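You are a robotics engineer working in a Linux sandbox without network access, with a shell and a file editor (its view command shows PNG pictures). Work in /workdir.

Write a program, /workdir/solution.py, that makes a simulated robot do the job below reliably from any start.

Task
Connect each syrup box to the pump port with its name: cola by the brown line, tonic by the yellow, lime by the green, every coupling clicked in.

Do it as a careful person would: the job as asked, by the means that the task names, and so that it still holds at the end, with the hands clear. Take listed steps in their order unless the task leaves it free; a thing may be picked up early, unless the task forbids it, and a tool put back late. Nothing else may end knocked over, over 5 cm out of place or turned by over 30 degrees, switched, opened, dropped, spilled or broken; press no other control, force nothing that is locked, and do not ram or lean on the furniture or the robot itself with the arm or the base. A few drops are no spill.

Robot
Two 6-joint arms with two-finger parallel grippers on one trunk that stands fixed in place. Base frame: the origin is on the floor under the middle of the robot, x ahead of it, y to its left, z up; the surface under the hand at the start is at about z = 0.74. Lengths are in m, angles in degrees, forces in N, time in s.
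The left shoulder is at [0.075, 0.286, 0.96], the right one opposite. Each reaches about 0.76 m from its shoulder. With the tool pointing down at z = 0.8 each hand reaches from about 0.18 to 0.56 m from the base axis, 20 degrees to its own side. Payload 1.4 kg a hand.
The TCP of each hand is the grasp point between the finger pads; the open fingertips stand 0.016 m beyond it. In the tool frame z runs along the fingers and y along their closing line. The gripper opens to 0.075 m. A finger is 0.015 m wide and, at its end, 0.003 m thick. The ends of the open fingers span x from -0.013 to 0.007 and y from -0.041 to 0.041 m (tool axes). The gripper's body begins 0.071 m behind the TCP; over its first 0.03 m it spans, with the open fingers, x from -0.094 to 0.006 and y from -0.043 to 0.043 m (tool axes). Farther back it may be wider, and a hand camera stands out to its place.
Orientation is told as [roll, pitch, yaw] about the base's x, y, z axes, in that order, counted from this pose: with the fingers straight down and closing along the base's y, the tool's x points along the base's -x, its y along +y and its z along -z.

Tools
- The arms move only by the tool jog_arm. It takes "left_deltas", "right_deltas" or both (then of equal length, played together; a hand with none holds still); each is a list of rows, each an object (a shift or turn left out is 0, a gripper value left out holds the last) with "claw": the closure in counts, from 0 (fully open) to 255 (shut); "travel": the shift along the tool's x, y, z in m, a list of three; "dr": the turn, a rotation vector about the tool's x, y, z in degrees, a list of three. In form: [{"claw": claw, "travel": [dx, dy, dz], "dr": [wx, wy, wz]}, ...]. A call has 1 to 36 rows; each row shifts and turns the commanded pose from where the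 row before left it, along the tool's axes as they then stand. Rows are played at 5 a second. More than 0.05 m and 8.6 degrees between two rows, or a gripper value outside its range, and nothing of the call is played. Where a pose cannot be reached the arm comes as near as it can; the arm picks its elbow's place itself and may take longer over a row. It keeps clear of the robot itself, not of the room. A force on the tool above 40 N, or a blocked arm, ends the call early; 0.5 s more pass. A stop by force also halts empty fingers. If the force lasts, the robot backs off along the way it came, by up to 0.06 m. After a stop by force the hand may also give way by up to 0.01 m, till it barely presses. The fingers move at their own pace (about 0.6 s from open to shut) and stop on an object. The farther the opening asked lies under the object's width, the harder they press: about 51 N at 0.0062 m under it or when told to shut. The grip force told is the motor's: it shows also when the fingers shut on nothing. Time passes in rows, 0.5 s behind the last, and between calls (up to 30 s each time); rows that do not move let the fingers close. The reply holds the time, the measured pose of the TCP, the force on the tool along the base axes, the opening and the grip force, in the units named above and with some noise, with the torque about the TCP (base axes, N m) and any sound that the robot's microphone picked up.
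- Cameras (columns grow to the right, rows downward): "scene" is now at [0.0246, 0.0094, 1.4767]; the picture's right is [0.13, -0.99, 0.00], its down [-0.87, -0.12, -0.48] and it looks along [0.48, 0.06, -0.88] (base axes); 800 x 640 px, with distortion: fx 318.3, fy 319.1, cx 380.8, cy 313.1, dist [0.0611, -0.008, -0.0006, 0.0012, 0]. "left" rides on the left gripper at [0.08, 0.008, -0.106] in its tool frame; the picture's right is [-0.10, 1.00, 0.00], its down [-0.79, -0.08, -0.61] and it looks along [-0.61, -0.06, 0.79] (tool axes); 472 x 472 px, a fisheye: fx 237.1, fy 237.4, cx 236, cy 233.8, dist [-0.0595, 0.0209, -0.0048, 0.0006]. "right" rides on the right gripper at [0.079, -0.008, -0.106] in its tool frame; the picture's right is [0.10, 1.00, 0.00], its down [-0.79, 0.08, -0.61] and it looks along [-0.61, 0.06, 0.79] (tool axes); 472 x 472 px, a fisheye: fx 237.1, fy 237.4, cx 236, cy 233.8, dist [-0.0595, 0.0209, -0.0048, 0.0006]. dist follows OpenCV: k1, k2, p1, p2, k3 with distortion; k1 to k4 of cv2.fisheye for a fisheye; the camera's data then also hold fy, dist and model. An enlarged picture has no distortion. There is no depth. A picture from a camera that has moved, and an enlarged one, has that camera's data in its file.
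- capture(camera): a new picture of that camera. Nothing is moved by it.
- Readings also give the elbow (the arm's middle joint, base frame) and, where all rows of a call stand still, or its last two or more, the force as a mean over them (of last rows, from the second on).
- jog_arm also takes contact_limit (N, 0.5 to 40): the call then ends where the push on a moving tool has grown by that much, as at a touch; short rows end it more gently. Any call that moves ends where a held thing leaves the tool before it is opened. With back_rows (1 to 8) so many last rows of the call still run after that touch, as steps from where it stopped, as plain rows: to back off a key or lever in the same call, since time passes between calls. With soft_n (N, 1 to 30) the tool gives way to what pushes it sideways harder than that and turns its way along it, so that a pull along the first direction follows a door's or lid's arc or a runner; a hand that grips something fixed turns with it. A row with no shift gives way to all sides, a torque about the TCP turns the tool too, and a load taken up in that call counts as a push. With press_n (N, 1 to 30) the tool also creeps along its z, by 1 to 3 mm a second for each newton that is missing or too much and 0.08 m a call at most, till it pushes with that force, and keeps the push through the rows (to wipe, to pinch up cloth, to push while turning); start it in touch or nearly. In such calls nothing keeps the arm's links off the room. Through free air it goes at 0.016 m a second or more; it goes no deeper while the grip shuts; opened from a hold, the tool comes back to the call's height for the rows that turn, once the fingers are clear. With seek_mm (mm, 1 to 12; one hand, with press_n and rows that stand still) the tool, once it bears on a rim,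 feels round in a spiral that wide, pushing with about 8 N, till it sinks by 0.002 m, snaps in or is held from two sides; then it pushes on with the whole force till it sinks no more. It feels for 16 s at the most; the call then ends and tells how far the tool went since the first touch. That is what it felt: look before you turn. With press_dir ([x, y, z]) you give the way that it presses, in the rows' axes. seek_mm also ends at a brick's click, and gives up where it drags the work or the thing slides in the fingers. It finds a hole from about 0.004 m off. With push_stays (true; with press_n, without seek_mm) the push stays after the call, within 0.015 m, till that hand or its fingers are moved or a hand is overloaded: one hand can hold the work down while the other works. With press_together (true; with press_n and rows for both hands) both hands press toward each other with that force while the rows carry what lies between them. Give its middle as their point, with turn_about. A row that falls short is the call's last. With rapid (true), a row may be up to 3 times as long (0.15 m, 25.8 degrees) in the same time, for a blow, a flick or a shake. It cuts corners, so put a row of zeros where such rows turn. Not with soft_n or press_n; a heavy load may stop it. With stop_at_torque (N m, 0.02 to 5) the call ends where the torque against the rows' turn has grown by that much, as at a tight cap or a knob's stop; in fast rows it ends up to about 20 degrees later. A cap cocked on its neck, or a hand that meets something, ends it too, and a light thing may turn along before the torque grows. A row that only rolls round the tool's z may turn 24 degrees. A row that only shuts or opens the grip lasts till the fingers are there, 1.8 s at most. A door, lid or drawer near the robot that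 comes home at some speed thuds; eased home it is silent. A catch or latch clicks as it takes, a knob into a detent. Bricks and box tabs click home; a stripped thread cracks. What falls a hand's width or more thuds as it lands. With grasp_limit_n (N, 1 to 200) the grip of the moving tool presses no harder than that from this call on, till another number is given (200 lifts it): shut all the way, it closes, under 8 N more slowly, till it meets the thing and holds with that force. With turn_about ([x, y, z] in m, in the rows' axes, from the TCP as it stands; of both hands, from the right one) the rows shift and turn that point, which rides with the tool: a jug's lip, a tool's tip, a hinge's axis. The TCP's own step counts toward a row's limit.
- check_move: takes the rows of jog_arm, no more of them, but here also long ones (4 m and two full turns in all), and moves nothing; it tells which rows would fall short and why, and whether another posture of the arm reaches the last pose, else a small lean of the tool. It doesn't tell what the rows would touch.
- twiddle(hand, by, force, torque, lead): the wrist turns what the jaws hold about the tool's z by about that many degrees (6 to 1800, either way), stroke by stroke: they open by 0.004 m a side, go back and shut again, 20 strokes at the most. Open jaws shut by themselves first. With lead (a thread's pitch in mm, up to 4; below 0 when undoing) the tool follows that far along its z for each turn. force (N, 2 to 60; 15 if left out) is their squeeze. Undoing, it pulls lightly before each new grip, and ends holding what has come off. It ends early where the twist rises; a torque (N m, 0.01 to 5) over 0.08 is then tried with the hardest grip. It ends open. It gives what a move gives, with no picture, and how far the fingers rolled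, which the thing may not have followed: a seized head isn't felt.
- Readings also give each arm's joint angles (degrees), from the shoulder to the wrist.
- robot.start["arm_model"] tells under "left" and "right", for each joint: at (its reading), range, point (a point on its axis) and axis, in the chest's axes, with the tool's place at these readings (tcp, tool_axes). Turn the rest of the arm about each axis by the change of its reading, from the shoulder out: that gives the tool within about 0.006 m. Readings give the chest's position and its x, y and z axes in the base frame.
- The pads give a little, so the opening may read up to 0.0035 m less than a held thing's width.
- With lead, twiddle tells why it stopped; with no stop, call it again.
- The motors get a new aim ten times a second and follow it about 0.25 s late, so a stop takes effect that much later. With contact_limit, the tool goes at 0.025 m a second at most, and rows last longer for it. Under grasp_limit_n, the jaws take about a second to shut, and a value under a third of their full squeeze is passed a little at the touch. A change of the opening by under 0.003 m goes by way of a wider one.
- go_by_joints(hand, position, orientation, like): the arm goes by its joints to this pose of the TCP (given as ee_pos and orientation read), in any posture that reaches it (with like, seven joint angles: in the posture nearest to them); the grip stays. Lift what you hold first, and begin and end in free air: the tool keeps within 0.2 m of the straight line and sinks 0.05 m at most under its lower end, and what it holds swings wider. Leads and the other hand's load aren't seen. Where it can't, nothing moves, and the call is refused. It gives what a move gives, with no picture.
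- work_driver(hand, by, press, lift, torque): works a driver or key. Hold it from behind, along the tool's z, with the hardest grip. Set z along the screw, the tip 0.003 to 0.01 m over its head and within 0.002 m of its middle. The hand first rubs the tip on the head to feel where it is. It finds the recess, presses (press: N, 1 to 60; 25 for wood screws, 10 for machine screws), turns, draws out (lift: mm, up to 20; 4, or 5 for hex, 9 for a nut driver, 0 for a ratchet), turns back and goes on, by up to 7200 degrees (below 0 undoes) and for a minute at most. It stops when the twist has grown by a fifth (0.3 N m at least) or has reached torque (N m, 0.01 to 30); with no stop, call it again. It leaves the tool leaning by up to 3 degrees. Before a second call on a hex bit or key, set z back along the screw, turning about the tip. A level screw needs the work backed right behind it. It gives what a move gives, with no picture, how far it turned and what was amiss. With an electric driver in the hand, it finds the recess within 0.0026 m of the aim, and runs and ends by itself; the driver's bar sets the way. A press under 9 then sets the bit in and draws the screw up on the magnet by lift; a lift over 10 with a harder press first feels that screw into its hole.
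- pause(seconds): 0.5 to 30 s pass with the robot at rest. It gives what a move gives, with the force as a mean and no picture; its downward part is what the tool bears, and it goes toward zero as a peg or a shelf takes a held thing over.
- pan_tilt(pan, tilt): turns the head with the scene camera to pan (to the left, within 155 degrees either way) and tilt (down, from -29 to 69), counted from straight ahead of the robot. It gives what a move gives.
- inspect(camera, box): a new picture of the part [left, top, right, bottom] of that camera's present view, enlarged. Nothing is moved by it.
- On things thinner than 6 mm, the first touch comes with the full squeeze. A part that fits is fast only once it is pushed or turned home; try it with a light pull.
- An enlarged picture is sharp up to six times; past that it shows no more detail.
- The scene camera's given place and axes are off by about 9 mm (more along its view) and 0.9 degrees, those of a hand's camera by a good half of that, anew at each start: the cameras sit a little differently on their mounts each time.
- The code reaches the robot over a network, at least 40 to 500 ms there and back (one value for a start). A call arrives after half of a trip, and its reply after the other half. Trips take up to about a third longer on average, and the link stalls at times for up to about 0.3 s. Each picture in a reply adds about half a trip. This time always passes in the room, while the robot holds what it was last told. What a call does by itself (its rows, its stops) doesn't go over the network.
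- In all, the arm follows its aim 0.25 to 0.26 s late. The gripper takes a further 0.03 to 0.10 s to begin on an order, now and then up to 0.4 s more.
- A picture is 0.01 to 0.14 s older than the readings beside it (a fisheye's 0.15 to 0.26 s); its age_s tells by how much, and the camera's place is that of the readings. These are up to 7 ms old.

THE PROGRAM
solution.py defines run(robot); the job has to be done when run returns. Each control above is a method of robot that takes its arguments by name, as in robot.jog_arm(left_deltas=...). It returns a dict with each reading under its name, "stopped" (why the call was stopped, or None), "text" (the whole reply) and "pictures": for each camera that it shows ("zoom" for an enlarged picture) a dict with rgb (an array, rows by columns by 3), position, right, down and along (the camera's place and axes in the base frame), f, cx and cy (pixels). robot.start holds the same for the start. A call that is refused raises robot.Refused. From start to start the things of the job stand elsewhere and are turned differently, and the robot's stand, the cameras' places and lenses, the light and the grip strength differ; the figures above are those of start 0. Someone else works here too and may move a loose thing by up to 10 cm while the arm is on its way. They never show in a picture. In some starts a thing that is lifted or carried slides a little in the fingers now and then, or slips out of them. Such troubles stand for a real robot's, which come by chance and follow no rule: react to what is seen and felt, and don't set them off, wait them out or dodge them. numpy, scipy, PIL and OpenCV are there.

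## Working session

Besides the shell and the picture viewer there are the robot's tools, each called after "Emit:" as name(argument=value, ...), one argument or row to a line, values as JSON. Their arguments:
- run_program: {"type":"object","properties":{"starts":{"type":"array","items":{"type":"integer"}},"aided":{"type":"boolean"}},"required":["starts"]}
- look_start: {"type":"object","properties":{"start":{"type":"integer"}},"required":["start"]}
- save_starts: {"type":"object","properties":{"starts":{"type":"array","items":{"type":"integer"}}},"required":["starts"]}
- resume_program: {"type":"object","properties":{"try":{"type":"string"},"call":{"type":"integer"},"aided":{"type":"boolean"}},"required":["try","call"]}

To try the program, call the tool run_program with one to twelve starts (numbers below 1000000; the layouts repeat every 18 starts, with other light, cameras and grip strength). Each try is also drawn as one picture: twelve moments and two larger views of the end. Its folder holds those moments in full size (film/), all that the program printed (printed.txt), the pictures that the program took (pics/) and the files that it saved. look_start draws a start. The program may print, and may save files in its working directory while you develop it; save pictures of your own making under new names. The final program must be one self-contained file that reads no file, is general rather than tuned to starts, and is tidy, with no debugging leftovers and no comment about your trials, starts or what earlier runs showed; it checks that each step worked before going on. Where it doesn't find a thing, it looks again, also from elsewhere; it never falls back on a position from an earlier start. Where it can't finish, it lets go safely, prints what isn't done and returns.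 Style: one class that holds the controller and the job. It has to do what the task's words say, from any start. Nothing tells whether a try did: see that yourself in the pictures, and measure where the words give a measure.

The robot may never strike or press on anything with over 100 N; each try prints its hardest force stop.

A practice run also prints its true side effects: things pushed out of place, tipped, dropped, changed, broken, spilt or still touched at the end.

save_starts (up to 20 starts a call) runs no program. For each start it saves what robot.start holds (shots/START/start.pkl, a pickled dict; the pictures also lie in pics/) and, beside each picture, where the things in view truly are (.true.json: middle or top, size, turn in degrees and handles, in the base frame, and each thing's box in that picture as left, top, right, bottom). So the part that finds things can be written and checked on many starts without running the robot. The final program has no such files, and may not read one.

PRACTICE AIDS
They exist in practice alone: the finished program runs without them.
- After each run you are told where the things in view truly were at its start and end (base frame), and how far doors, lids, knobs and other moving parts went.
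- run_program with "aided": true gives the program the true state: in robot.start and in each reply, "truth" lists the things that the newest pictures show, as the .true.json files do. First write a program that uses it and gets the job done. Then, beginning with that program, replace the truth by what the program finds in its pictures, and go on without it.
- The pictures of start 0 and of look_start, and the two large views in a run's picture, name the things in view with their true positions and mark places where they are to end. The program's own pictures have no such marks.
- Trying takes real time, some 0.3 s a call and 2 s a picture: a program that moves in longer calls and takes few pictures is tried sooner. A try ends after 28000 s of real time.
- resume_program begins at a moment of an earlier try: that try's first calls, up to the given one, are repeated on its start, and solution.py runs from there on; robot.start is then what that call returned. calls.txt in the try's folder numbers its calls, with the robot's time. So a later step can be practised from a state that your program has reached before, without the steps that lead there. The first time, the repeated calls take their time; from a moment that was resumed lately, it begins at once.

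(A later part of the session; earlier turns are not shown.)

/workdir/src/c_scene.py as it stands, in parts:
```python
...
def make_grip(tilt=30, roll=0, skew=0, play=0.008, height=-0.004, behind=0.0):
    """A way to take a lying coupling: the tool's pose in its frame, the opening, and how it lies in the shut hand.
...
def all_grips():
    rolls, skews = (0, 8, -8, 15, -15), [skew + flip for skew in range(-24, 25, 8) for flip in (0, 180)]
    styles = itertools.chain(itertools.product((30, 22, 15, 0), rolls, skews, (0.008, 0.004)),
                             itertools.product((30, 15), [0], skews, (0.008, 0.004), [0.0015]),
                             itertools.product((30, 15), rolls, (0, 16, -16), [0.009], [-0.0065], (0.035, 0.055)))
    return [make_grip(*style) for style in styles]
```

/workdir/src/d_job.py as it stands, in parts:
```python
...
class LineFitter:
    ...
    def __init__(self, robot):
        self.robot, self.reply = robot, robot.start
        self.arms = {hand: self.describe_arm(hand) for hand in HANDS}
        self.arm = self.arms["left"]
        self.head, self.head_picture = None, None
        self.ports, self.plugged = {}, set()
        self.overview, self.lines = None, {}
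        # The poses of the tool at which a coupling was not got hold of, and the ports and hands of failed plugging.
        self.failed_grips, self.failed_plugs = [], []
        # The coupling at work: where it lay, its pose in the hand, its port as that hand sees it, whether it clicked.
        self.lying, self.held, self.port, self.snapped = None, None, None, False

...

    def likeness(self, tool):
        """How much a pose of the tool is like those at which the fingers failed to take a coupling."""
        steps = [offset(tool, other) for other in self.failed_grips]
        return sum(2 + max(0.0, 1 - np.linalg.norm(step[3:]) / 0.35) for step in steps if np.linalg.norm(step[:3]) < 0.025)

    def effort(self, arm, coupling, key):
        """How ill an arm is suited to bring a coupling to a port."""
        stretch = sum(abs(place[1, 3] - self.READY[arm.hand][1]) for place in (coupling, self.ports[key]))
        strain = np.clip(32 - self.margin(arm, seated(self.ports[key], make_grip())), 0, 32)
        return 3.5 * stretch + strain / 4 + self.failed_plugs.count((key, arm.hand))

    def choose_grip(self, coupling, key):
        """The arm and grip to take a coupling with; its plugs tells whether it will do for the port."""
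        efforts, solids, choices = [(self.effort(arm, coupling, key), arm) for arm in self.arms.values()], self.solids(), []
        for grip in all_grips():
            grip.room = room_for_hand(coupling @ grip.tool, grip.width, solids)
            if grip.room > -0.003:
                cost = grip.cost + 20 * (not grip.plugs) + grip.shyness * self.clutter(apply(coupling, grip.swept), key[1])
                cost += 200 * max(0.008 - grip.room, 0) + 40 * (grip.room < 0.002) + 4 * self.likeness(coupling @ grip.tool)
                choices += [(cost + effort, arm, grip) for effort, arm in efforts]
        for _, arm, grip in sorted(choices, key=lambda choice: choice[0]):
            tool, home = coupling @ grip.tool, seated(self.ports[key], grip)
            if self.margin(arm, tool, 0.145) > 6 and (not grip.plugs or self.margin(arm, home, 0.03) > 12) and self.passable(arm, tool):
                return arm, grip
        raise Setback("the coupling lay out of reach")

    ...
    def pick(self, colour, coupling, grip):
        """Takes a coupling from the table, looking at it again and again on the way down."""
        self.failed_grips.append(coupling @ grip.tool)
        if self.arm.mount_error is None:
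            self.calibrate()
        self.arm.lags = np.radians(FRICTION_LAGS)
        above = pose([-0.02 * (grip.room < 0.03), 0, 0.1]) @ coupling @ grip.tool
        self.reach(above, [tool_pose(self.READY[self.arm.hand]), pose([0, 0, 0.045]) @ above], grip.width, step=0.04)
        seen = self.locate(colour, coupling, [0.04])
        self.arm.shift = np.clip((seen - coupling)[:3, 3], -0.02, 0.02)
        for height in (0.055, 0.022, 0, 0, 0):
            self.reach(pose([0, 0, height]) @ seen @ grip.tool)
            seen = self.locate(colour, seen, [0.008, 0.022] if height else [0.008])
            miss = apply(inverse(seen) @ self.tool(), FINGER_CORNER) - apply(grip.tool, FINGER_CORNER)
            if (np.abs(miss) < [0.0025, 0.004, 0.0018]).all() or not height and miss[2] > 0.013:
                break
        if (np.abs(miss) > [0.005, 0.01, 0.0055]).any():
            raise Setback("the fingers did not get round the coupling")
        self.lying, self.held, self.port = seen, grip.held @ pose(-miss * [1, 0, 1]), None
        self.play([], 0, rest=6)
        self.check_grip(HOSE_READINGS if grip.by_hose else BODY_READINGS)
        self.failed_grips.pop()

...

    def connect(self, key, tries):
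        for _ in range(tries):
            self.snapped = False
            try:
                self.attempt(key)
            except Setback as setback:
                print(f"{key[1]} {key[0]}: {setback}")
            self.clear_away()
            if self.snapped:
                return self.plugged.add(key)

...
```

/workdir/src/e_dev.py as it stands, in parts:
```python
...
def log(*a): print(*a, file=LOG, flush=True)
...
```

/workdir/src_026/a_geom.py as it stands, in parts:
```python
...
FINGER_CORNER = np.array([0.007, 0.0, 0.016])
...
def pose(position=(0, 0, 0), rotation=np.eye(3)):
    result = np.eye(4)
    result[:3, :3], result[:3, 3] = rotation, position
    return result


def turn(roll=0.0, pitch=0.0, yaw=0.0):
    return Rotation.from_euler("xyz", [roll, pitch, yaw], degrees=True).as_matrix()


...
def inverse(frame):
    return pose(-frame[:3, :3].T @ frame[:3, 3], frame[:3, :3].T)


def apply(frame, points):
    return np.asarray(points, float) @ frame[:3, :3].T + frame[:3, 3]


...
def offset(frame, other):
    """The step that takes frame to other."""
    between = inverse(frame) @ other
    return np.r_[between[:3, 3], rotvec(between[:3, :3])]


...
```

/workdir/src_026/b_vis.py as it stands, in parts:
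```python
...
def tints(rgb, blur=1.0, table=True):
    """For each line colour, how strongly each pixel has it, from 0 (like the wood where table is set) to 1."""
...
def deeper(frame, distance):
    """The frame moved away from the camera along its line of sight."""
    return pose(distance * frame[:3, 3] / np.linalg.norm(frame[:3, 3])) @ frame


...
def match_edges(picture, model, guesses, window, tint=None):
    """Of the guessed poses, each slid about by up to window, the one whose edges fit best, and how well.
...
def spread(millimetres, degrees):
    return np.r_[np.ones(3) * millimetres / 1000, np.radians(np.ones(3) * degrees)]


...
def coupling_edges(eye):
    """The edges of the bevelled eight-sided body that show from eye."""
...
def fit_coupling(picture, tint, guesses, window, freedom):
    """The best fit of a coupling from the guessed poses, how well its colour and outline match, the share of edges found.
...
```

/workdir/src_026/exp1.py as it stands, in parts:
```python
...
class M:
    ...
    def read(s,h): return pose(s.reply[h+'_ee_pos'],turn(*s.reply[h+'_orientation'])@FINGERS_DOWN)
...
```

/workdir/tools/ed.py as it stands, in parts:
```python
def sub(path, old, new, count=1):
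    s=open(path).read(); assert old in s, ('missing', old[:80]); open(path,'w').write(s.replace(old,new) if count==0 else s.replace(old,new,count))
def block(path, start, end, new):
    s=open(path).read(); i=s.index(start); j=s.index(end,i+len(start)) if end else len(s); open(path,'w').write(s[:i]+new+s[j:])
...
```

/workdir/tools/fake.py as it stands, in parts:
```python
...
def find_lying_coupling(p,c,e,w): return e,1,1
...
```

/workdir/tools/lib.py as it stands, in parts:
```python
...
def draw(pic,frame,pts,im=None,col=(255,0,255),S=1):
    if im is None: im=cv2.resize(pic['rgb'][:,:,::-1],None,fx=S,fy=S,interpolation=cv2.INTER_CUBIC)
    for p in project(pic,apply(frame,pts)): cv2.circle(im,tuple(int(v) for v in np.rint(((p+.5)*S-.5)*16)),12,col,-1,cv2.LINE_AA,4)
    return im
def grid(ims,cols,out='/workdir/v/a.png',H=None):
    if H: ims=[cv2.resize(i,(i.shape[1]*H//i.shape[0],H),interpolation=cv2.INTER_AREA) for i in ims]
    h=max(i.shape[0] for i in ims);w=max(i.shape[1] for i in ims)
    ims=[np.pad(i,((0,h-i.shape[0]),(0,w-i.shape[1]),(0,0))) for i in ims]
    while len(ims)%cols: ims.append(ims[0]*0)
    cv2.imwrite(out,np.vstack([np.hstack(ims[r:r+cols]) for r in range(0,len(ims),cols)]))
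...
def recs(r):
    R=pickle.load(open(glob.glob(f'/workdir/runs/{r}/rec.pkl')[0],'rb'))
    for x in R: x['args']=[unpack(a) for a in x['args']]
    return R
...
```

View /workdir/v/b.png

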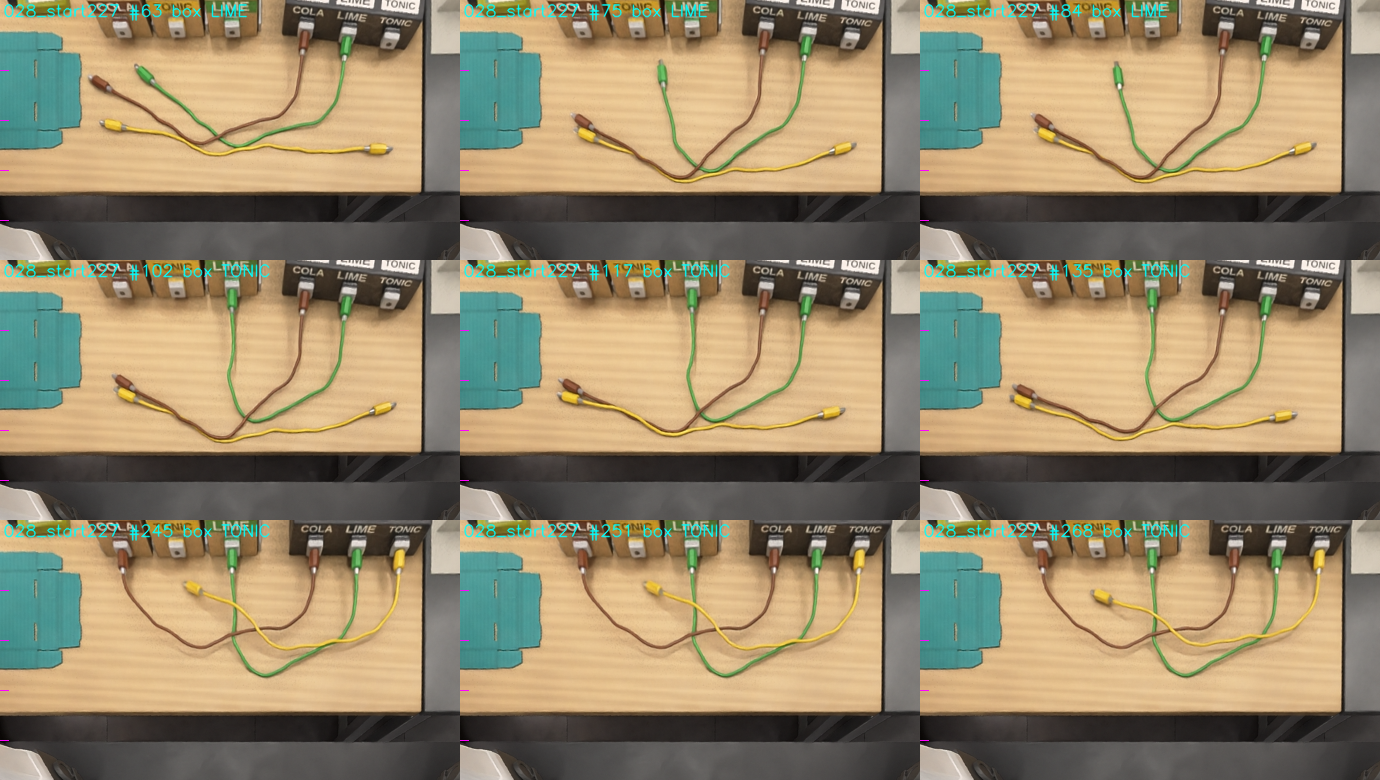

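```bash
cd /workdir && python3 tools/sh.py 4 340 028_start227:246,247,252,253,269,270,275,278,106,114,120,123; grep -n "def find_lying_coupling" -B2 -A32 src/b_vis.py; grep -n "def fit_coupling" -A30 src/b_vis.py; sed -n 258,271p src/d_job.py
```

```text
218-
219-
220:def find_lying_coupling(picture, colour, expected, window):
221-    """The pose, in the camera's frame, of a coupling on the table near the expected one, and how sure that is."""
222-    def guesses(yaws, depths):
223-        return [deeper(expected @ pose(rotation=turn(yaw=yaw)), depth) for yaw in yaws for depth in depths]
224-
225-    tint = tints(picture["rgb"], 1.5)[colour]
226-    if window > 0.01:
227-        expected, _ = match_edges(picture, coupling_edges, guesses((0, -9, 9, -18, 18), (0, -0.015, 0.015, -0.03, 0.03, 0.045)), window, tint)
228-    return fit_coupling(picture, tint, guesses((0, -5, 5), (0, -0.006, 0.006)), 0.008, spread(10, [3, 3, 6]))
229-
230-
231-def find_held_coupling(picture, colour, expected, window):
232-    """The pose, in the camera's frame, of a coupling between the fingers, and how sure that is."""
233-    turns = itertools.product([0], range(-9, 10, 3)) if window < 0.008 else itertools.product((0, -8, 8), range(-28, 29, 4))
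234-    guesses = [deeper(expected @ pose(rotation=turn(roll, pitch)), depth) for roll, pitch in turns for depth in (0, -0.8 * window, 0.8 * window)]
235-    return fit_coupling(picture, tints(picture["rgb"], 1.5)[colour], guesses, window, spread(5, [4, 4, 2]))
236-
237-
238-# ---------------------------------------------------------------- the fingers, seen from their hand
239-
240-def finger_edges(width):
241-    """The outline of both fingertips in the tool's frame."""
242-    edges = []
243-    for side in (1, -1):
244-        (tip, tip_front, tip_outer), (knee, knee_front, knee_outer) = finger_sections(width, side)[:2]
245-        edges += [along_segment(tip, tip_outer, 6), along_segment(tip, tip_front, 6),
246-                  along_segment(tip_front, knee_front, 10), along_segment(tip_outer, (tip_outer + 2 * knee_outer) / 3, 10)]
247-    return joined(edges)
248-
249-
250-def find_fingers(picture, expected, width):
251-    """The pose of the tool in its camera's frame, and the share of the fingers' outline found."""
252-    guesses = [deeper(expected, depth) for depth in np.arange(-0.012, 0.0121, 0.002)]
205:def fit_coupling(picture, tint, guesses, window, freedom):
206-    """The best fit of a coupling from the guessed poses, how well its colour and outline match, the share of edges found.
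207-
208-    Tipped a little about its rear upper edge it looks much the same from behind, so that is tried too.
209-    """
210-    def best_fit(frames):
211-        return max((fit_edges(picture, coupling_edges, frame, frame, freedom, (5, 4, 3, 2, 2)) for frame in frames), key=lambda fit: fit[1])
212-
213-    (coloured, score), (plain, _) = (match_edges(picture, coupling_edges, guesses, window, image) for image in (tint, None))
214-    first, edge = best_fit([coloured, plain]), np.array([-BODY_LENGTH / 2, 0, BODY_WIDTH / 2])
215-    second = best_fit(first[0] @ pose(edge, turn(pitch=pitch)) @ pose(-edge) for pitch in (-5, 5))
216-    frame, found = second if second[1] > first[1] + 0.03 else first
217-    return frame, score, found
218-
219-
220-def find_lying_coupling(picture, colour, expected, window):
221-    """The pose, in the camera's frame, of a coupling on the table near the expected one, and how sure that is."""
222-    def guesses(yaws, depths):
223-        return [deeper(expected @ pose(rotation=turn(yaw=yaw)), depth) for yaw in yaws for depth in depths]
224-
225-    tint = tints(picture["rgb"], 1.5)[colour]
226-    if window > 0.01:
227-        expected, _ = match_edges(picture, coupling_edges, guesses((0, -9, 9, -18, 18), (0, -0.015, 0.015, -0.03, 0.03, 0.045)), window, tint)
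228-    return fit_coupling(picture, tint, guesses((0, -5, 5), (0, -0.006, 0.006)), 0.008, spread(10, [3, 3, 6]))
229-
230-
231-def find_held_coupling(picture, colour, expected, window):
232-    """The pose, in the camera's frame, of a coupling between the fingers, and how sure that is."""
233-    turns = itertools.product([0], range(-9, 10, 3)) if window < 0.008 else itertools.product((0, -8, 8), range(-28, 29, 4))
234-    guesses = [deeper(expected @ pose(rotation=turn(roll, pitch)), depth) for roll, pitch in turns for depth in (0, -0.8 * window, 0.8 * window)]
235-    return fit_coupling(picture, tints(picture["rgb"], 1.5)[colour], guesses, window, spread(5, [4, 4, 2]))
    def locate(self, colour, coupling, windows):
        """Sees from the hand where exactly a coupling lies, searching the next of the windows while that is unsure."""
        fits = []
        for window in windows:
            picture, camera = self.look_ahead(apply(inverse(self.tool()), coupling[:3, 3]), 50 + 600 * window)
            seen, score, found = find_lying_coupling(picture, colour, inverse(camera) @ coupling, window)
            fits.append((found * (score > 0.3), camera @ seen))
            if fits[-1][0] > 0.65:
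                break
        found, seen = max(fits, key=lambda fit: fit[0])
        if found < 0.35:
            raise Setback("the coupling was not where it had been seen")
        return seen
```

View /workdir/v/a.png

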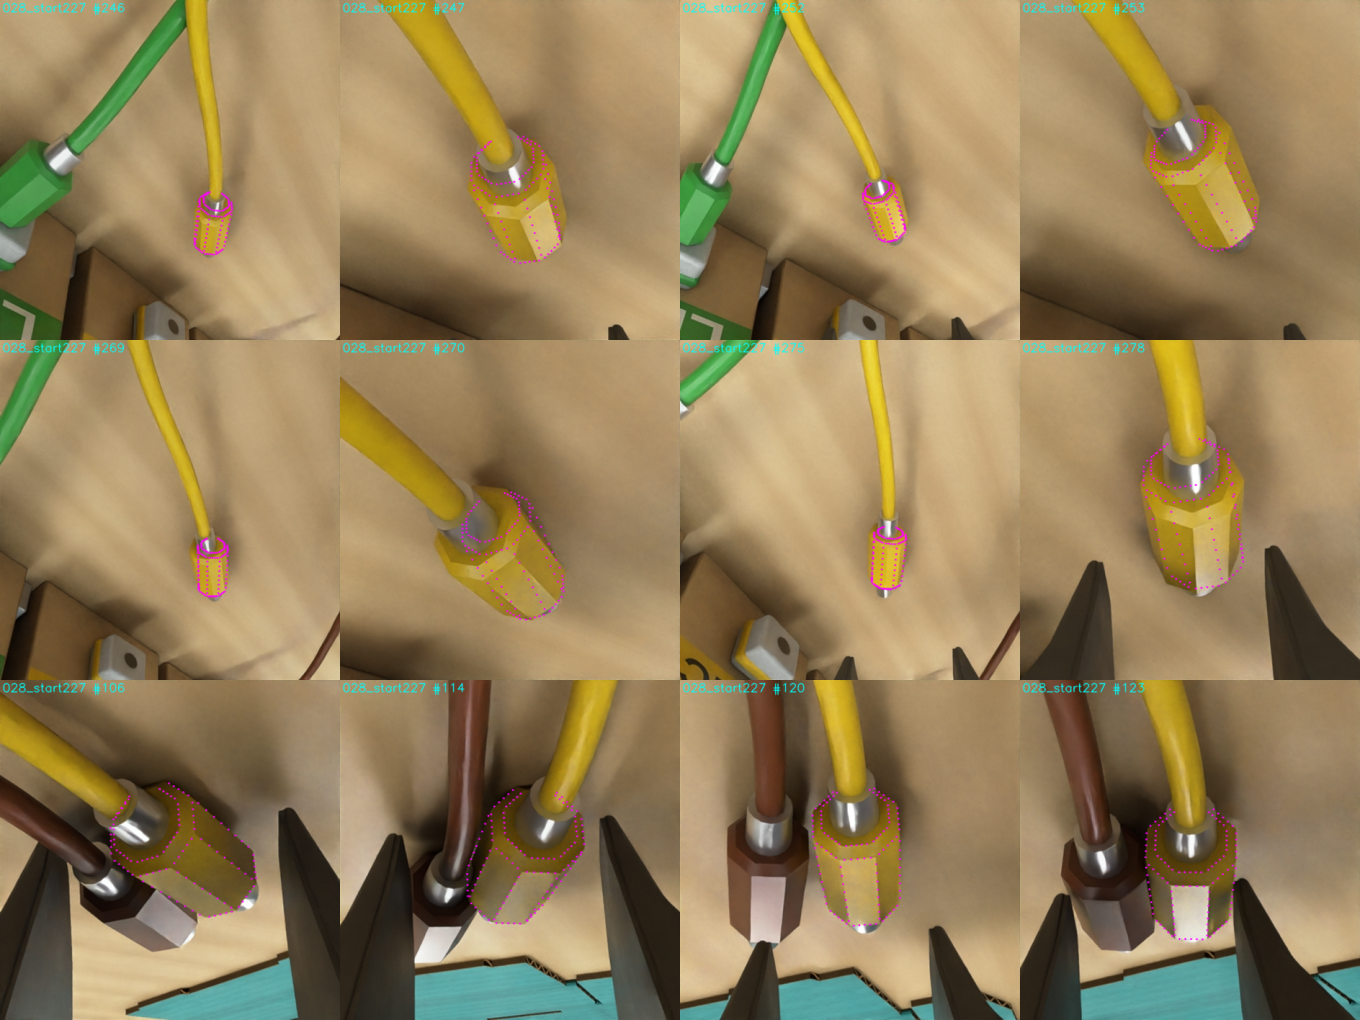

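```bash
cd /workdir && cat tools/rs.py; cat tools/ed.py; sed -n 1,60p src/a_geom.py; grep -n "def match_edges" -A32 src/b_vis.py; grep -n "def deeper" -A6 src/b_vis.py
```

```text
# rs.py RUN LOGLINE MOST : solution.py that resumes RUN at the attempt beginning in that log line
exec(open('/workdir/tools/lib.py').read())
import re,os
r,line,most=sys.argv[1],int(sys.argv[2]),int(sys.argv[3]); d='/workdir/runs/'+r
L=open(d+'/log.txt').read().split('\n'); t=float(L[line-1].split()[-1]); plugged=set()
for l in L[:line-1]:
    if l.startswith('=='): key=eval(l[3:l.index(')')+1])
    if 'SNAP' in l: plugged.add(key)
ports={}; errs={}
for x in pickle.load(open(d+'/rec.pkl','rb')):
    if x['t']>t: break
    if x['fn']=='find_ports': ports.update({(k,n):p for f,k,n,p in x['out'] if f>.7})
    if x['fn']=='find_fingers': errs[x['hand']]=inverse(x['args'][1])@x['out'][0]
for kind in BODIES:
    ks=[k for k in ports if k[0]==kind]; ports.update(zip(ks,lined_up([ports[k] for k in ks])))
S=pickle.load(open(f"/workdir/shots/{int(r.split('start')[1])%18}/start.pkl",'rb'))
pickle.dump((S,ports,plugged,errs),open('/workdir/v/resume.pkl','wb'))
calls=[l.split() for l in open(d+'/calls.txt')]; print('resume at call',max(int(c[0]) for c in calls if c[0].isdigit() and float(c[1])<=t+.05),plugged)
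os.system('/workdir/build.sh'); open('/workdir/solution.py','a').write(f'''
def resumed(robot):
    S, ports, plugged, errs = pickle.load(open('/workdir/v/resume.pkl', 'rb')); now = robot.start
    m = Dev(SimpleNamespace(start={{**S, 'chest position': now['chest position'], 'chest axes': now['chest axes']}}))
    m.robot, m.reply, m.ports, m.plugged, m.most = robot, now, ports, plugged, {most}
    for h, m.arm in m.arms.items():
        m.arm.mount_error = errs.get(h); m.arm.aim = m.tool()
    sv = m.survey; m.survey = lambda wanted: sv([k for k in wanted if k not in m.plugged])
    return m
''')
def sub(path, old, new, count=1):
    s=open(path).read(); assert old in s, ('missing', old[:80]); open(path,'w').write(s.replace(old,new) if count==0 else s.replace(old,new,count))
def block(path, start, end, new):
    s=open(path).read(); i=s.index(start); j=s.index(end,i+len(start)) if end else len(s); open(path,'w').write(s[:i]+new+s[j:])
A,B,C,D,E=('/workdir/src/'+f for f in('a_geom.py','b_vis.py','c_scene.py','d_job.py','e_dev.py'))
"""Connects the three syrup boxes to the pump ports of the same name."""
import contextlib
import itertools
from types import SimpleNamespace

import cv2
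import numpy as np
from scipy import ndimage
from scipy.spatial.transform import Rotation

HANDS = ("left", "right")
LINES = {"LIME": "green", "COLA": "brown", "TONIC": "yellow"}
TABLE = 0.74
# The logarithms of red over green and of green over blue that wood usually has.
WOOD_HUES = (0.16, 0.29)

# The coupling, in its own frame: x toward the nose, z up, origin in the middle of the eight-sided body.
BODY_LENGTH, BODY_WIDTH, NOSE_LENGTH = 0.032, 0.018, 0.014
REAR_BEVEL, FRONT_BEVEL = 0.002, 0.001
NOSE_TIP = BODY_LENGTH / 2 + NOSE_LENGTH
HOSE_WIDTH = 0.008
# Between what the gripper's opening reads when it holds the body by two flat sides, and when it holds the hose.
BODY_READINGS, HOSE_READINGS = (0.0145, 0.0185), (0.002, 0.013)
# A port, in its own frame: x into the hole, z up, origin in the hole's mouth.
HOLE_HEIGHT, HOLE_RADIUS, BLOCK_WIDTH, BLOCK_DEPTH = 0.042, 0.005, 0.026, 0.022
BODY_DEPTH = 0.14
# What stands behind a port: its half width and top, the spacing of its kind, how far back the name lies on it,
# the name's sizes in mm, and the height and half length of the level edges on its front.
BODIES = {"box": SimpleNamespace(half_width=0.0475, top=0.050, spacing=0.105, label=0.056,
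                                 letters=((62, 19), (72, 19), (77, 19)),
                                 level_edges=((-0.0415, 0.0475), (0.0205, 0.0475), (0.048, 0.0475))),
          "pump": SimpleNamespace(half_width=0.042, top=0.038, spacing=0.079, label=0.045,
                                  letters=((55, 14), (55, 17)),
                                  level_edges=((-0.040, 0.040), (0.0185, 0.026), (0.033, 0.026)))}
PORTS = tuple(itertools.product(BODIES, LINES))

FINGER_CORNER = np.array([0.007, 0.0, 0.016])
# Cuts across a finger, in the tool's frame: z, the x of its front edge, its thickness.
FINGER_CUTS = ((0.016, -0.004, 0.0023), (-0.014, -0.036, 0.0068), (-0.05, -0.06, 0.024), (-0.065, -0.06, 0.024))
JOINTS = [0, 1, 3, 4, 5, 6]
STIFFNESS = np.array([80.0, 80.0, 80.0, 10.0, 10.0, 10.0])
FRICTION_LAGS = ((-0.4, -1.25, -0.95, -0.8, -0.65, -0.63), (0.3, 1.05, 0.6, 0.8, 0.75, 0.63))
ELBOW, LEAST_BEND = 2, np.radians(32)
FULL_OPENING = 0.075
FINGERS_DOWN = np.diag([-1.0, 1.0, -1.0])


# ---------------------------------------------------------------- poses and kinematics

def pose(position=(0, 0, 0), rotation=np.eye(3)):
    result = np.eye(4)
    result[:3, :3], result[:3, 3] = rotation, position
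    return result


def turn(roll=0.0, pitch=0.0, yaw=0.0):
    return Rotation.from_euler("xyz", [roll, pitch, yaw], degrees=True).as_matrix()


def rodrigues(vector):
92:def match_edges(picture, model, guesses, window, tint=None):
93-    """Of the guessed poses, each slid about by up to window, the one whose edges fit best, and how well.
94-
95-    With tint, a pose counts for more where that image is bright inside the model's outline and dark around it.
96-    """
97-    scale = picture["f"] / guesses[0][2, 3]
98-    reach, stride = int(window * scale), max(1, int(round(0.0005 * scale)))
99-    maps = edge_maps(picture["rgb"], max(1.2, 0.0003 * scale))
100-    edges = model(inverse(guesses[0])[:3, 3])
101-    best = (guesses[0], -1.0)
102-    for guess in guesses:
103-        pixels, normals = pixel_normals(picture, guess, *edges)
104-        bins = direction_bins(normals, maps)
105-        score = sum(shifted_views(maps[k], pixels[bins == k], reach, stride).sum(axis=0) for k in set(bins)) / len(bins)
106-        if tint is not None:
107-            inside, outside = (shifted_views(tint, part, reach, stride).mean(axis=0) for part in around_outline(pixels, 0.003 * scale))
108-            score = np.sqrt(score * (0.05 + 0.95 * np.maximum(inside - outside, 0)))
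109-        row, column = np.unravel_index(score.argmax(), score.shape)
110-        if score[row, column] > best[1]:
111-            best = (slid(picture, guess, stride * np.array([column, row]) - reach), score[row, column])
112-    return best
113-
114-
115-def nearest_edges(image, pixels, normals, reach):
116-    """How far along each normal the best edge lies, and its strength."""
117-    steps = np.arange(-reach - 1, reach + 1.1, 0.5)
118-    lines = pixels[:, None] + steps[:, None] * normals[:, None]
119-    along = normals[:, None, ::-1] * [1, -1]
120-    profiles = np.mean([sample(image, lines + side * along) for side in (-1.5, 0, 1.5)], axis=0)
121-    strength = np.linalg.norm(profiles[:, 2:] - profiles[:, :-2], axis=2)
122-    peaks = (strength[:, 1:-1] >= strength[:, :-2]) & (strength[:, 1:-1] >= strength[:, 2:])
123-    merit = peaks * np.sqrt(strength[:, 1:-1]) * np.exp(-0.5 * (steps[2:-2] / reach) ** 2)
124-    best, index = merit.argmax(axis=1), np.arange(len(pixels))
77:def deeper(frame, distance):
78-    """The frame moved away from the camera along its line of sight."""
79-    return pose(distance * frame[:3, 3] / np.linalg.norm(frame[:3, 3])) @ frame
80-
81-
82-def around_outline(pixels, distance):
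83-    """Pixels spread over the convex outline of the given ones, and pixels at a distance outside it."""
```

```bash
cd /workdir && cp -r src src_028 && cat > /tmp/e.py <<'EOF'
exec(open('/workdir/tools/ed.py').read())
block(B,'def find_lying_coupling','def find_held_coupling','''def find_lying_coupling(picture, colour, expected, window):
    """The pose, in the camera's frame, of a coupling on the table near the expected one, and how sure that is.

    A wide search that fits ill is made again for a coupling that stands on its nose, held up by its hose.
    """
    def guesses(frame, yaws, depths):
        return [deeper(frame @ pose(rotation=turn(yaw=yaw)), depth) for yaw in yaws for depth in depths]

    tint, fits = tints(picture["rgb"], 1.5)[colour], []
    for pitch in (0, 14, 28):
        frame = expected @ pose(rotation=turn(pitch=pitch))
        if window > 0.01:
            frame, _ = match_edges(picture, coupling_edges, guesses(frame, (0, -9, 9, -18, 18), (0, -0.015, 0.015, -0.03, 0.03, 0.045)), window, tint)
        fits.append(fit_coupling(picture, tint, guesses(frame, (0, -5, 5), (0, -0.006, 0.006)), 0.008, spread(10, [3, 3, 6])))
        if window < 0.03 or fits[0][2] > 0.72:
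            break
    return max(fits, key=lambda fit: fit[2] + 0.08 * (fit is fits[0]))


''')
EOF
python3 /tmp/e.py; cat > /tmp/t.py <<'EOF'
exec(open('/workdir/tools/lib.py').read())
R=recs('028_start227'); ims=[]
for i in (246,252,260,269,275,103):
    x=R[i]; t=time.time(); o=find_lying_coupling(*x['args'])
    print(i,(offset(x['args'][2],o[0])*[1e3,1e3,1e3,57,57,57]).round(1),np.round(o[1:],2),'%.1f'%(time.time()-t))
    ims.append(draw(x['args'][0],o[0],coupling_edges(inverse(o[0])[:3,3])[0]))
grid(ims,3,H=460)
EOF
python3 /tmp/t.py
cat > /tmp/u.py <<'EOF'
import re,glob
v=[]
for d in glob.glob('/workdir/runs/02[5-8]_*'):
    for l in open(d+'/log.txt'):
        m=re.search(r'#(\d+) find_lying_coupling \(0.04, .*array\(\[([\d. ]+), ([\d. ]+)\]',l)
        if m: v.append((float(m[3]),float(m[2]),d.split('/')[-1],int(m[1])))
v.sort(); print(len(v)); print(v[:30])
EOF
python3 /tmp/u.py
```

```text
246 [  7.1   8.6   1.5   0.6  15.  -10.8] [0.49 0.65] 8.9
252 [ 25.4   0.7 -22.9  -1.4   0.   -7. ] [0.47 0.55] 9.1
260 [ 26.4   4.7 -11.1   0.6   2.1 -14.8] [0.46 0.56] 8.9
269 [ 5.8  7.8  5.  -3.3 11.8 -8.4] [0.46 0.66] 9.6
275 [ 3.3  7.9  5.9 -0.9 12.5 -9.1] [0.53 0.68] 9.8
103 [17.6  6.5 -0.7 -0.8 -3.5 -3.7] [0.65 0.9 ] 3.0
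222
[(0.54, 0.46, '028_start227', 269), (0.54, 0.48, '028_start227', 246), (0.55, 0.47, '028_start227', 252), (0.56, 0.46, '028_start227', 260), (0.59, 0.5, '028_start227', 275), (0.65, 0.56, '027_start232', 109), (0.67, 0.43, '027_start216', 138), (0.67, 0.57, '028_start227', 85), (0.69, 0.61, '027_start232', 47), (0.72, 0.59, '027_start232', 118), (0.76, 0.64, '025_start207', 111), (0.79, 0.58, '028_start227', 55), (0.81, 0.62, '025_start213', 53), (0.82, 0.64, '026_start225', 6), (0.82, 0.65, '026_start233', 6), (0.83, 0.58, '026_start233', 76), (0.84, 0.58, '025_start213', 69), (0.84, 0.58, '026_start219', 84), (0.84, 0.59, '028_start225', 91), (0.84, 0.59, '028_start227', 76), (0.84, 0.61, '025_start209', 43), (0.85, 0.51, '025_start213', 6), (0.85, 0.58, '026_start217', 6), (0.85, 0.61, '025_start208', 64), (0.85, 0.62, '025_start211', 76), (0.85, 0.62, '026_start217', 91), (0.85, 0.63, '026_start237', 41), (0.85, 0.64, '025_start208', 50), (0.85, 0.64, '025_start210', 6), (0.85, 0.64, '025_start210', 20)]
```

View /workdir/v/a.png

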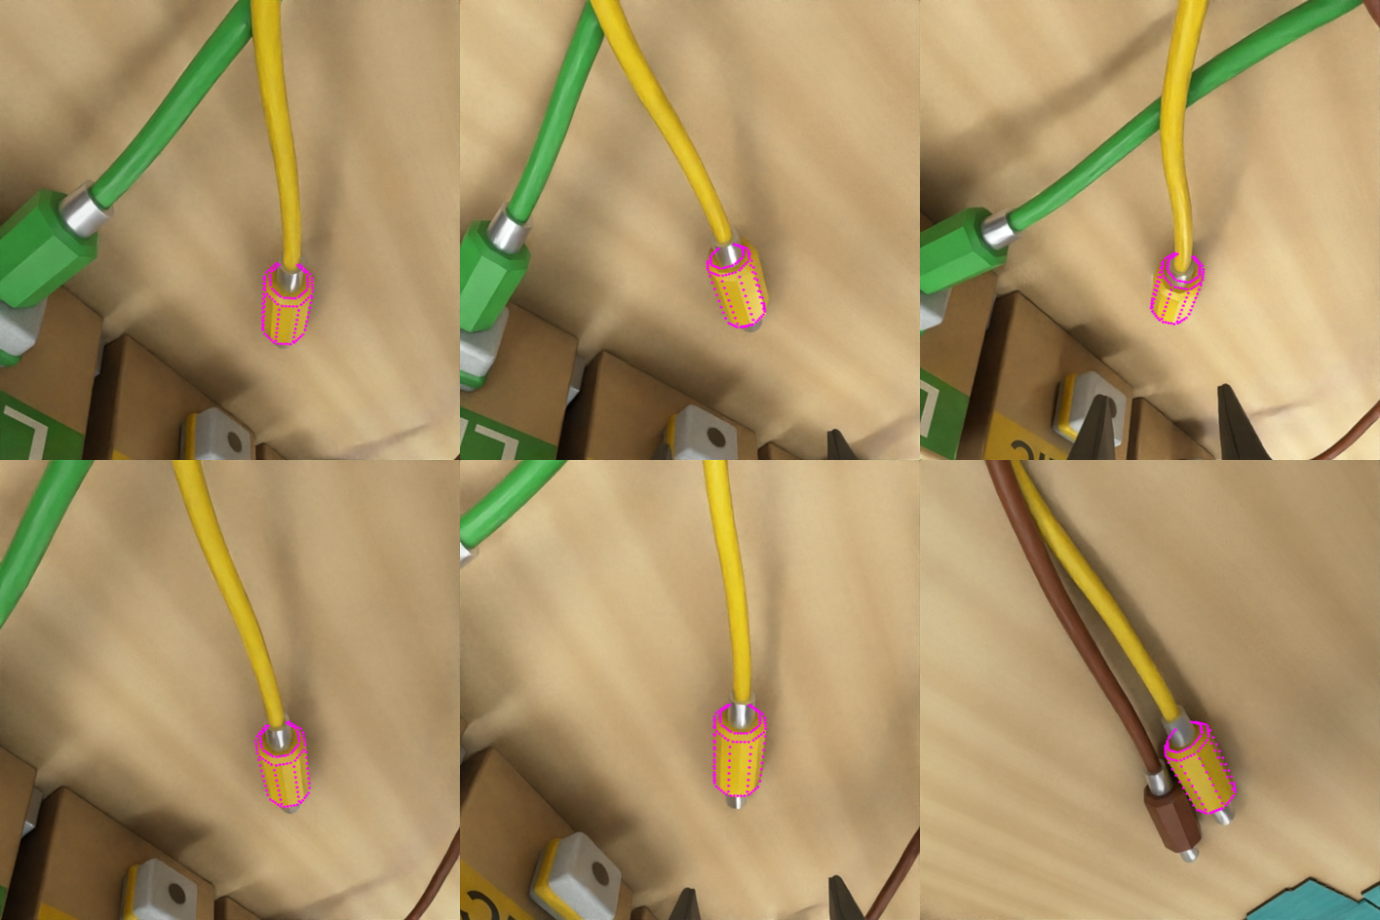

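```bash
cd /workdir && cat > /tmp/t.py <<'EOF'
exec(open('/workdir/tools/lib.py').read())
R=recs('028_start227'); ims=[]
from multiprocessing import Pool
def guesses(frame, yaws, depths):
    return [deeper(frame @ pose(rotation=turn(yaw=yaw)), depth) for yaw in yaws for depth in depths]
def f(i):
    picture,colour,expected,window=R[i]['args']; tint=tints(picture["rgb"], 1.5)[colour]; out=[]
    for pitch in (0,12,24):
      for roll in (0,15,-15):
        t=time.time()
        G=lambda fr,ys,ds:[deeper(fr@pose(rotation=turn(roll,pitch,y)),d) for y in ys for d in ds]
        frame,_=match_edges(picture,coupling_edges,G(expected,(0,-9,9,-18,18),(0,-.015,.015,-.03,.03,.045)),window,tint)
        o=fit_coupling(picture,tint,guesses(frame,(0,-5,5),(0,-.006,.006)),.008,spread(10,[3,3,6]))
        out.append(f"{i} p{pitch} r{roll} {(offset(expected,o[0])*[1e3,1e3,1e3,57,57,57]).round(1)} {np.round(o[1:],2)}")
    return '\n'.join(out)
with Pool(4) as p:
    for s in p.map(f,(246,252,260,269,275)): print(s)
EOF
nproc; OMP_NUM_THREADS=1 python3 /tmp/t.py; grep -n "def coupling_edges" -A30 src/b_vis.py
```

```text
2
246 p0 r0 [ 18.2   8.3 -11.1  -0.1   0.  -14.8] [0.48 0.54]
246 p0 r15 [  9.2   8.9  -1.8  16.4   6.2 -12.9] [0.47 0.71]
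246 p0 r-15 [ 19.1   8.2 -11.5 -15.5   4.6 -13.4] [0.49 0.54]
246 p12 r0 [12.4  7.7 -4.6  2.4  9.4 -7.5] [0.49 0.51]
246 p12 r15 [  6.9   8.9   1.7  17.   13.3 -12.5] [0.54 0.89]
246 p12 r-15 [  7.    9.1   1.6 -23.6  17.2  -6.6] [0.5  0.76]
246 p24 r0 [  5.9   8.8   2.6   3.7  15.4 -11.3] [0.46 0.72]
246 p24 r15 [  5.9   9.    2.6  16.9  13.9 -12.5] [0.52 0.91]
246 p24 r-15 [  2.6   9.9   7.4 -19.   24.8  -7.6] [0.46 0.52]
252 p0 r0 [ 25.4   0.7 -22.9  -1.4   0.   -7. ] [0.47 0.55]
252 p0 r15 [ 19.    3.6 -15.3  14.2   3.3  -5.4] [0.52 0.62]
252 p0 r-15 [ 13.1   6.9  -8.5 -17.2   7.7 -10.4] [0.5  0.59]
252 p12 r0 [  6.8   8.5   0.2  13.5  13.4 -11.1] [0.49 0.72]
252 p12 r15 [  7.1   8.4  -0.1  17.2  12.7 -11.5] [0.59 0.85]
252 p12 r-15 [  2.3  10.    5.7 -15.2  16.5  -7.5] [0.52 0.64]
252 p24 r0 [  6.4   8.6   0.6  14.4  13.5 -11.3] [0.46 0.77]
252 p24 r15 [ -2.6  11.3  12.8  16.   21.6 -11.6] [0.53 0.57]
252 p24 r-15 [  1.   10.4   7.2 -14.2  17.4  -7.7] [0.49 0.63]
260 p0 r0 [ 26.4   4.7 -11.1   0.6   2.1 -14.8] [0.46 0.56]
260 p0 r15 [ 17.9   5.6  -4.3  17.2   6.1 -13.5] [0.48 0.61]
260 p0 r-15 [ 26.3   4.7 -10.8 -14.3   5.  -14.3] [0.47 0.52]
260 p12 r0 [  9.6   6.    1.    3.4   9.7 -11.9] [0.51 0.53]
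260 p12 r15 [  7.3   6.5   4.2  17.1  13.6 -12.3] [0.53 0.91]
260 p12 r-15 [ 19.9   5.1  -6.3 -13.   11.7 -13.1] [0.51 0.49]
260 p24 r0 [  4.2   6.6   6.1   4.5  16.2 -11.2] [0.45 0.68]
260 p24 r15 [  6.3   6.6   4.8  17.3  14.  -12.3] [0.5  0.91]
260 p24 r-15 [  5.6   6.9   5.3 -22.3  17.3  -6.3] [0.47 0.79]
269 p0 r0 [ 33.4   2.7 -22.6  -1.5  -6.3 -16.5] [0.46 0.54]
269 p0 r15 [ 25.4   3.7 -14.9  16.9  -2.1 -10.8] [0.53 0.66]
269 p0 r-15 [ 18.1   5.5  -7.9 -16.7   2.4 -10.8] [0.52 0.63]
269 p12 r0 [ 5.   8.2  5.8 -0.4 11.4 -8.3] [0.51 0.64]
269 p12 r15 [  9.7   6.7   1.1  22.    8.4 -10.9] [0.52 0.84]
269 p12 r-15 [  8.2   7.3   2.7 -18.7  12.   -6.8] [0.55 0.86]
269 p24 r0 [ 3.5  8.3  5.8 -0.9 15.5 -8.6] [0.44 0.5 ]
269 p24 r15 [  9.3   6.9   1.6  23.7   8.7 -11. ] [0.47 0.84]
269 p24 r-15 [  0.4   8.7   5.5 -16.9  24.8  -5.6] [0.48 0.68]
275 p0 r0 [ 24.5   6.9 -21.8  -0.7  -4.9 -11.1] [0.5  0.59]
275 p0 r15 [ 10.5   7.2  -4.2  22.4   3.2 -10.9] [0.56 0.72]
275 p0 r-15 [ 11.3   7.1  -5.8 -20.7   2.4  -8.1] [0.56 0.72]
275 p12 r0 [ 3.4  7.9  5.8  1.  12.1 -9.4] [0.54 0.66]
275 p12 r15 [  8.1   7.4  -0.5  21.5   8.4 -11.2] [0.57 0.88]
275 p12 r-15 [  8.9   7.5  -1.6 -19.2  11.5  -7.5] [0.56 0.89]
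275 p24 r0 [ 4.1  7.9  6.6  2.7 18.7 -9.3] [0.48 0.55]
275 p24 r15 [ 0.6  7.7 10.5 19.3 18.9 -9.6] [0.5  0.57]
275 p24 r-15 [  0.6   8.9  11.  -16.3  22.   -7. ] [0.48 0.57]
181:def coupling_edges(eye):
182-    """The edges of the bevelled eight-sided body that show from eye."""
183-    half, radius = BODY_LENGTH / 2, BODY_WIDTH / 2
184-    profile = np.array([(-half, 0), (-half, radius - REAR_BEVEL), (REAR_BEVEL - half, radius),
185-                        (half - FRONT_BEVEL, radius), (half, radius - FRONT_BEVEL), (half, 0)])
186-
187-    def vertex(ring, side):
188-        angle, reach = (side - 0.5) * np.pi / 4, profile[ring, 1] / np.cos(np.pi / 8)
189-        return np.array([profile[ring, 0], reach * np.sin(angle), reach * np.cos(angle)])
190-
191-    def shows(band, side):
192-        (run, rise), angle = profile[band + 1] - profile[band], side * np.pi / 4
193-        return (eye - vertex(band, side)) @ [-rise, run * np.sin(angle), run * np.cos(angle)] > 0
194-
195-    edges = []
196-    for side in range(8):
197-        if shows(2, side) or shows(2, side - 1):
198-            edges.append(along_segment(vertex(2, side), vertex(3, side), 8))
199-        for ring in range(1, 5):
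200-            if side != 4 and (shows(ring - 1, side) or shows(ring, side)):
201-                edges.append(along_segment(vertex(ring, side), vertex(ring, side + 1), 5))
202-    return joined(edges)
203-
204-
205-def fit_coupling(picture, tint, guesses, window, freedom):
206-    """The best fit of a coupling from the guessed poses, how well its colour and outline match, the share of edges found.
207-
208-    Tipped a little about its rear upper edge it looks much the same from behind, so that is tried too.
209-    """
210-    def best_fit(frames):
211-        return max((fit_edges(picture, coupling_edges, frame, frame, freedom, (5, 4, 3, 2, 2)) for frame in frames), key=lambda fit: fit[1])
```

```bash
cd /workdir && cat > /tmp/e.py <<'EOF'
exec(open('/workdir/tools/ed.py').read())
block(B,'def find_lying_coupling','def find_held_coupling','''def find_lying_coupling(picture, colour, expected, window):
    """The pose, in the camera's frame, of a coupling on the table near the expected one, and how sure that is.

    Where the widest search fits ill, it is made again for a coupling that its hose holds up and rolls off its side.
    """
    def guesses(frame, yaws, depths, roll=0, pitch=0):
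        return [deeper(frame @ pose(rotation=turn(roll, pitch, yaw)), depth) for yaw in yaws for depth in depths]

    tint, frame, fits = tints(picture["rgb"], 1.5)[colour], expected, []
    for lean in ((0, 0), (15, 12), (-15, 12), (0, 14), (15, 26), (-15, 26)):
        if window > 0.01:
            rough = guesses(expected, (0, -9, 9, -18, 18), (0, -0.015, 0.015, -0.03, 0.03, 0.045), *lean)
            frame, _ = match_edges(picture, coupling_edges, rough, window, tint)
        fits.append(fit_coupling(picture, tint, guesses(frame, (0, -5, 5), (0, -0.006, 0.006)), 0.008, spread(10, [3, 3, 6])))
        if window < 0.03 or fits[-1][2] > 0.75:
            break
    return max(fits, key=lambda fit: fit[2] + 0.08 * (fit is fits[0]))


''')
sub(D,'''        # The poses of the tool at which a coupling was not got hold of, and the ports and hands of failed plugging.
''','''        # The grips that have just failed to take the coupling at work, and the ports and hands of failed plugging.
''')
block(D,'    def likeness','    def effort','''    def likeness(self, grip):
        """How much a grip is like those that failed."""
        steps = [offset(grip.tool, other.tool) for other in self.failed_grips]
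        return sum(2 + max(0.0, 1 - np.linalg.norm(step[3:]) / 0.35) for step in steps if np.linalg.norm(step[:3]) < 0.022)

''')
sub(D,'4 * self.likeness(coupling @ grip.tool)','4 * self.likeness(grip)')
sub(D,'self.failed_grips.append(coupling @ grip.tool)','self.failed_grips.append(grip)')
sub(D,'self.failed_grips.pop()','self.failed_grips.clear()')
sub(D,'''    def connect(self, key, tries):
''','''    def connect(self, key, tries):
        self.failed_grips.clear()
''')
sub(C,'''itertools.product((30, 15), rolls, (0, 16, -16), [0.009], [-0.0065], (0.035, 0.055)))''','''itertools.product((30, 15), rolls, (0, 16, -16), [0.009], [-0.0065], (0.035, 0.055)),
                             itertools.product((30, 15), [0], [0], [0.004], [-0.0065], (0.028, 0.035)))''')
EOF
python3 /tmp/e.py; cat > /tmp/t.py <<'EOF'
exec(open('/workdir/tools/lib.py').read())
g0=make_grip()
for st in [(30,0,0,.004,-.0065,.028),(30,0,0,.004,-.0065,.035),(30,0,0,.009,-.0065,.035),(30,0,0,.009,-.0065,.055),(30,0,180,.008),(30,0,24,.008),(0,0,0,.008),(30,0,0,.008,.0015)]:
    g=make_grip(*st); o=offset(g0.tool,g.tool); print(st,np.linalg.norm(o[:3]).round(4),g.cost.round(1),g.width,apply(g.tool,FINGER_CORNER))
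for r,i in (('027_start232',109),('027_start216',138),('028_start227',85),('027_start232',47),('027_start232',118),('028_start227',246),('028_start227',269)):
    x=recs(r)[i]; t=time.time(); o=find_lying_coupling(*x['args'])
    print(r,i,(offset(x['args'][2],x['out'][0])*[1e3,1e3,1e3,57,57,57]).round(1),np.round(x['out'][1:],2),'->',(offset(x['args'][2],o[0])*[1e3,1e3,1e3,57,57,57]).round(1),np.round(o[1:],2),'%.1f'%(time.time()-t))
EOF
python3 /tmp/t.py
```

```text
(30, 0, 0, 0.004, -0.0065, 0.028) 0.0281 2.4 0.016 [-0.037   0.     -0.0065]
(30, 0, 0, 0.004, -0.0065, 0.035) 0.0351 3.1 0.016 [-0.044   0.     -0.0065]
(30, 0, 0, 0.009, -0.0065, 0.035) 0.0351 2.6 0.026 [-0.044   0.     -0.0065]
(30, 0, 0, 0.009, -0.0065, 0.055) 0.0551 4.6 0.026 [-0.064   0.     -0.0065]
(30, 0, 180, 0.008) 0.0219 -0.8 0.034 [ 0.009 -0.    -0.004]
(30, 0, 24, 0.008) 0.0045 2.2 0.04460802671927956 [-0.0082 -0.0037 -0.004 ]
(0, 0, 0, 0.008) 0.0068 3.0 0.034 [-0.0112  0.     -0.004 ]
(30, 0, 0, 0.008, 0.0015) 0.0055 4.2 0.034 [-0.009   0.      0.0015]
027_start232 109 [-2.2 -3.5  4.5  1.7 -1.5 -2.2] [0.56 0.65] -> [-2.2 -3.5  4.5  1.7 -1.5 -2.2] [0.56 0.65] 18.7
027_start216 138 [-21.4   2.7  -7.2  -1.3  -0.3   3.8] [0.43 0.67] -> [-21.4   2.7  -7.2  -1.3  -0.3   3.8] [0.43 0.67] 17.8
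028_start227 85 [-3.1 12.2  2.   0.4 -2.1  1. ] [0.57 0.67] -> [-3.1 12.2  2.   0.4 -2.1  1. ] [0.57 0.67] 17.1
027_start232 47 [-23.2  -0.2  -1.9   0.1   1.8  -0.7] [0.61 0.69] -> [-23.2  -0.2  -1.9   0.1   1.8  -0.7] [0.61 0.69] 18.3
027_start232 118 [-26.4   0.7  -2.    0.1   2.    3.2] [0.59 0.72] -> [-26.4   0.7  -2.    0.1   2.    3.2] [0.59 0.72] 19.2
028_start227 246 [ 18.2   8.3 -11.1  -0.1   0.  -14.8] [0.48 0.54] -> [  6.9   8.9   1.7  17.   13.3 -12.5] [0.54 0.89] 5.8
028_start227 269 [ 33.4   2.7 -22.6  -1.5  -6.3 -16.5] [0.46 0.54] -> [  9.7   6.7   1.1  22.    8.4 -10.9] [0.52 0.84] 6.0
```

```bash
cd /workdir && grep -n "faults = " src/e_dev.py && python3 tools/rs.py 028_start227 290 5
```

```text
58:    faults = []
resume at call 293 {('pump', 'LIME'), ('box', 'LIME'), ('pump', 'COLA')}
```

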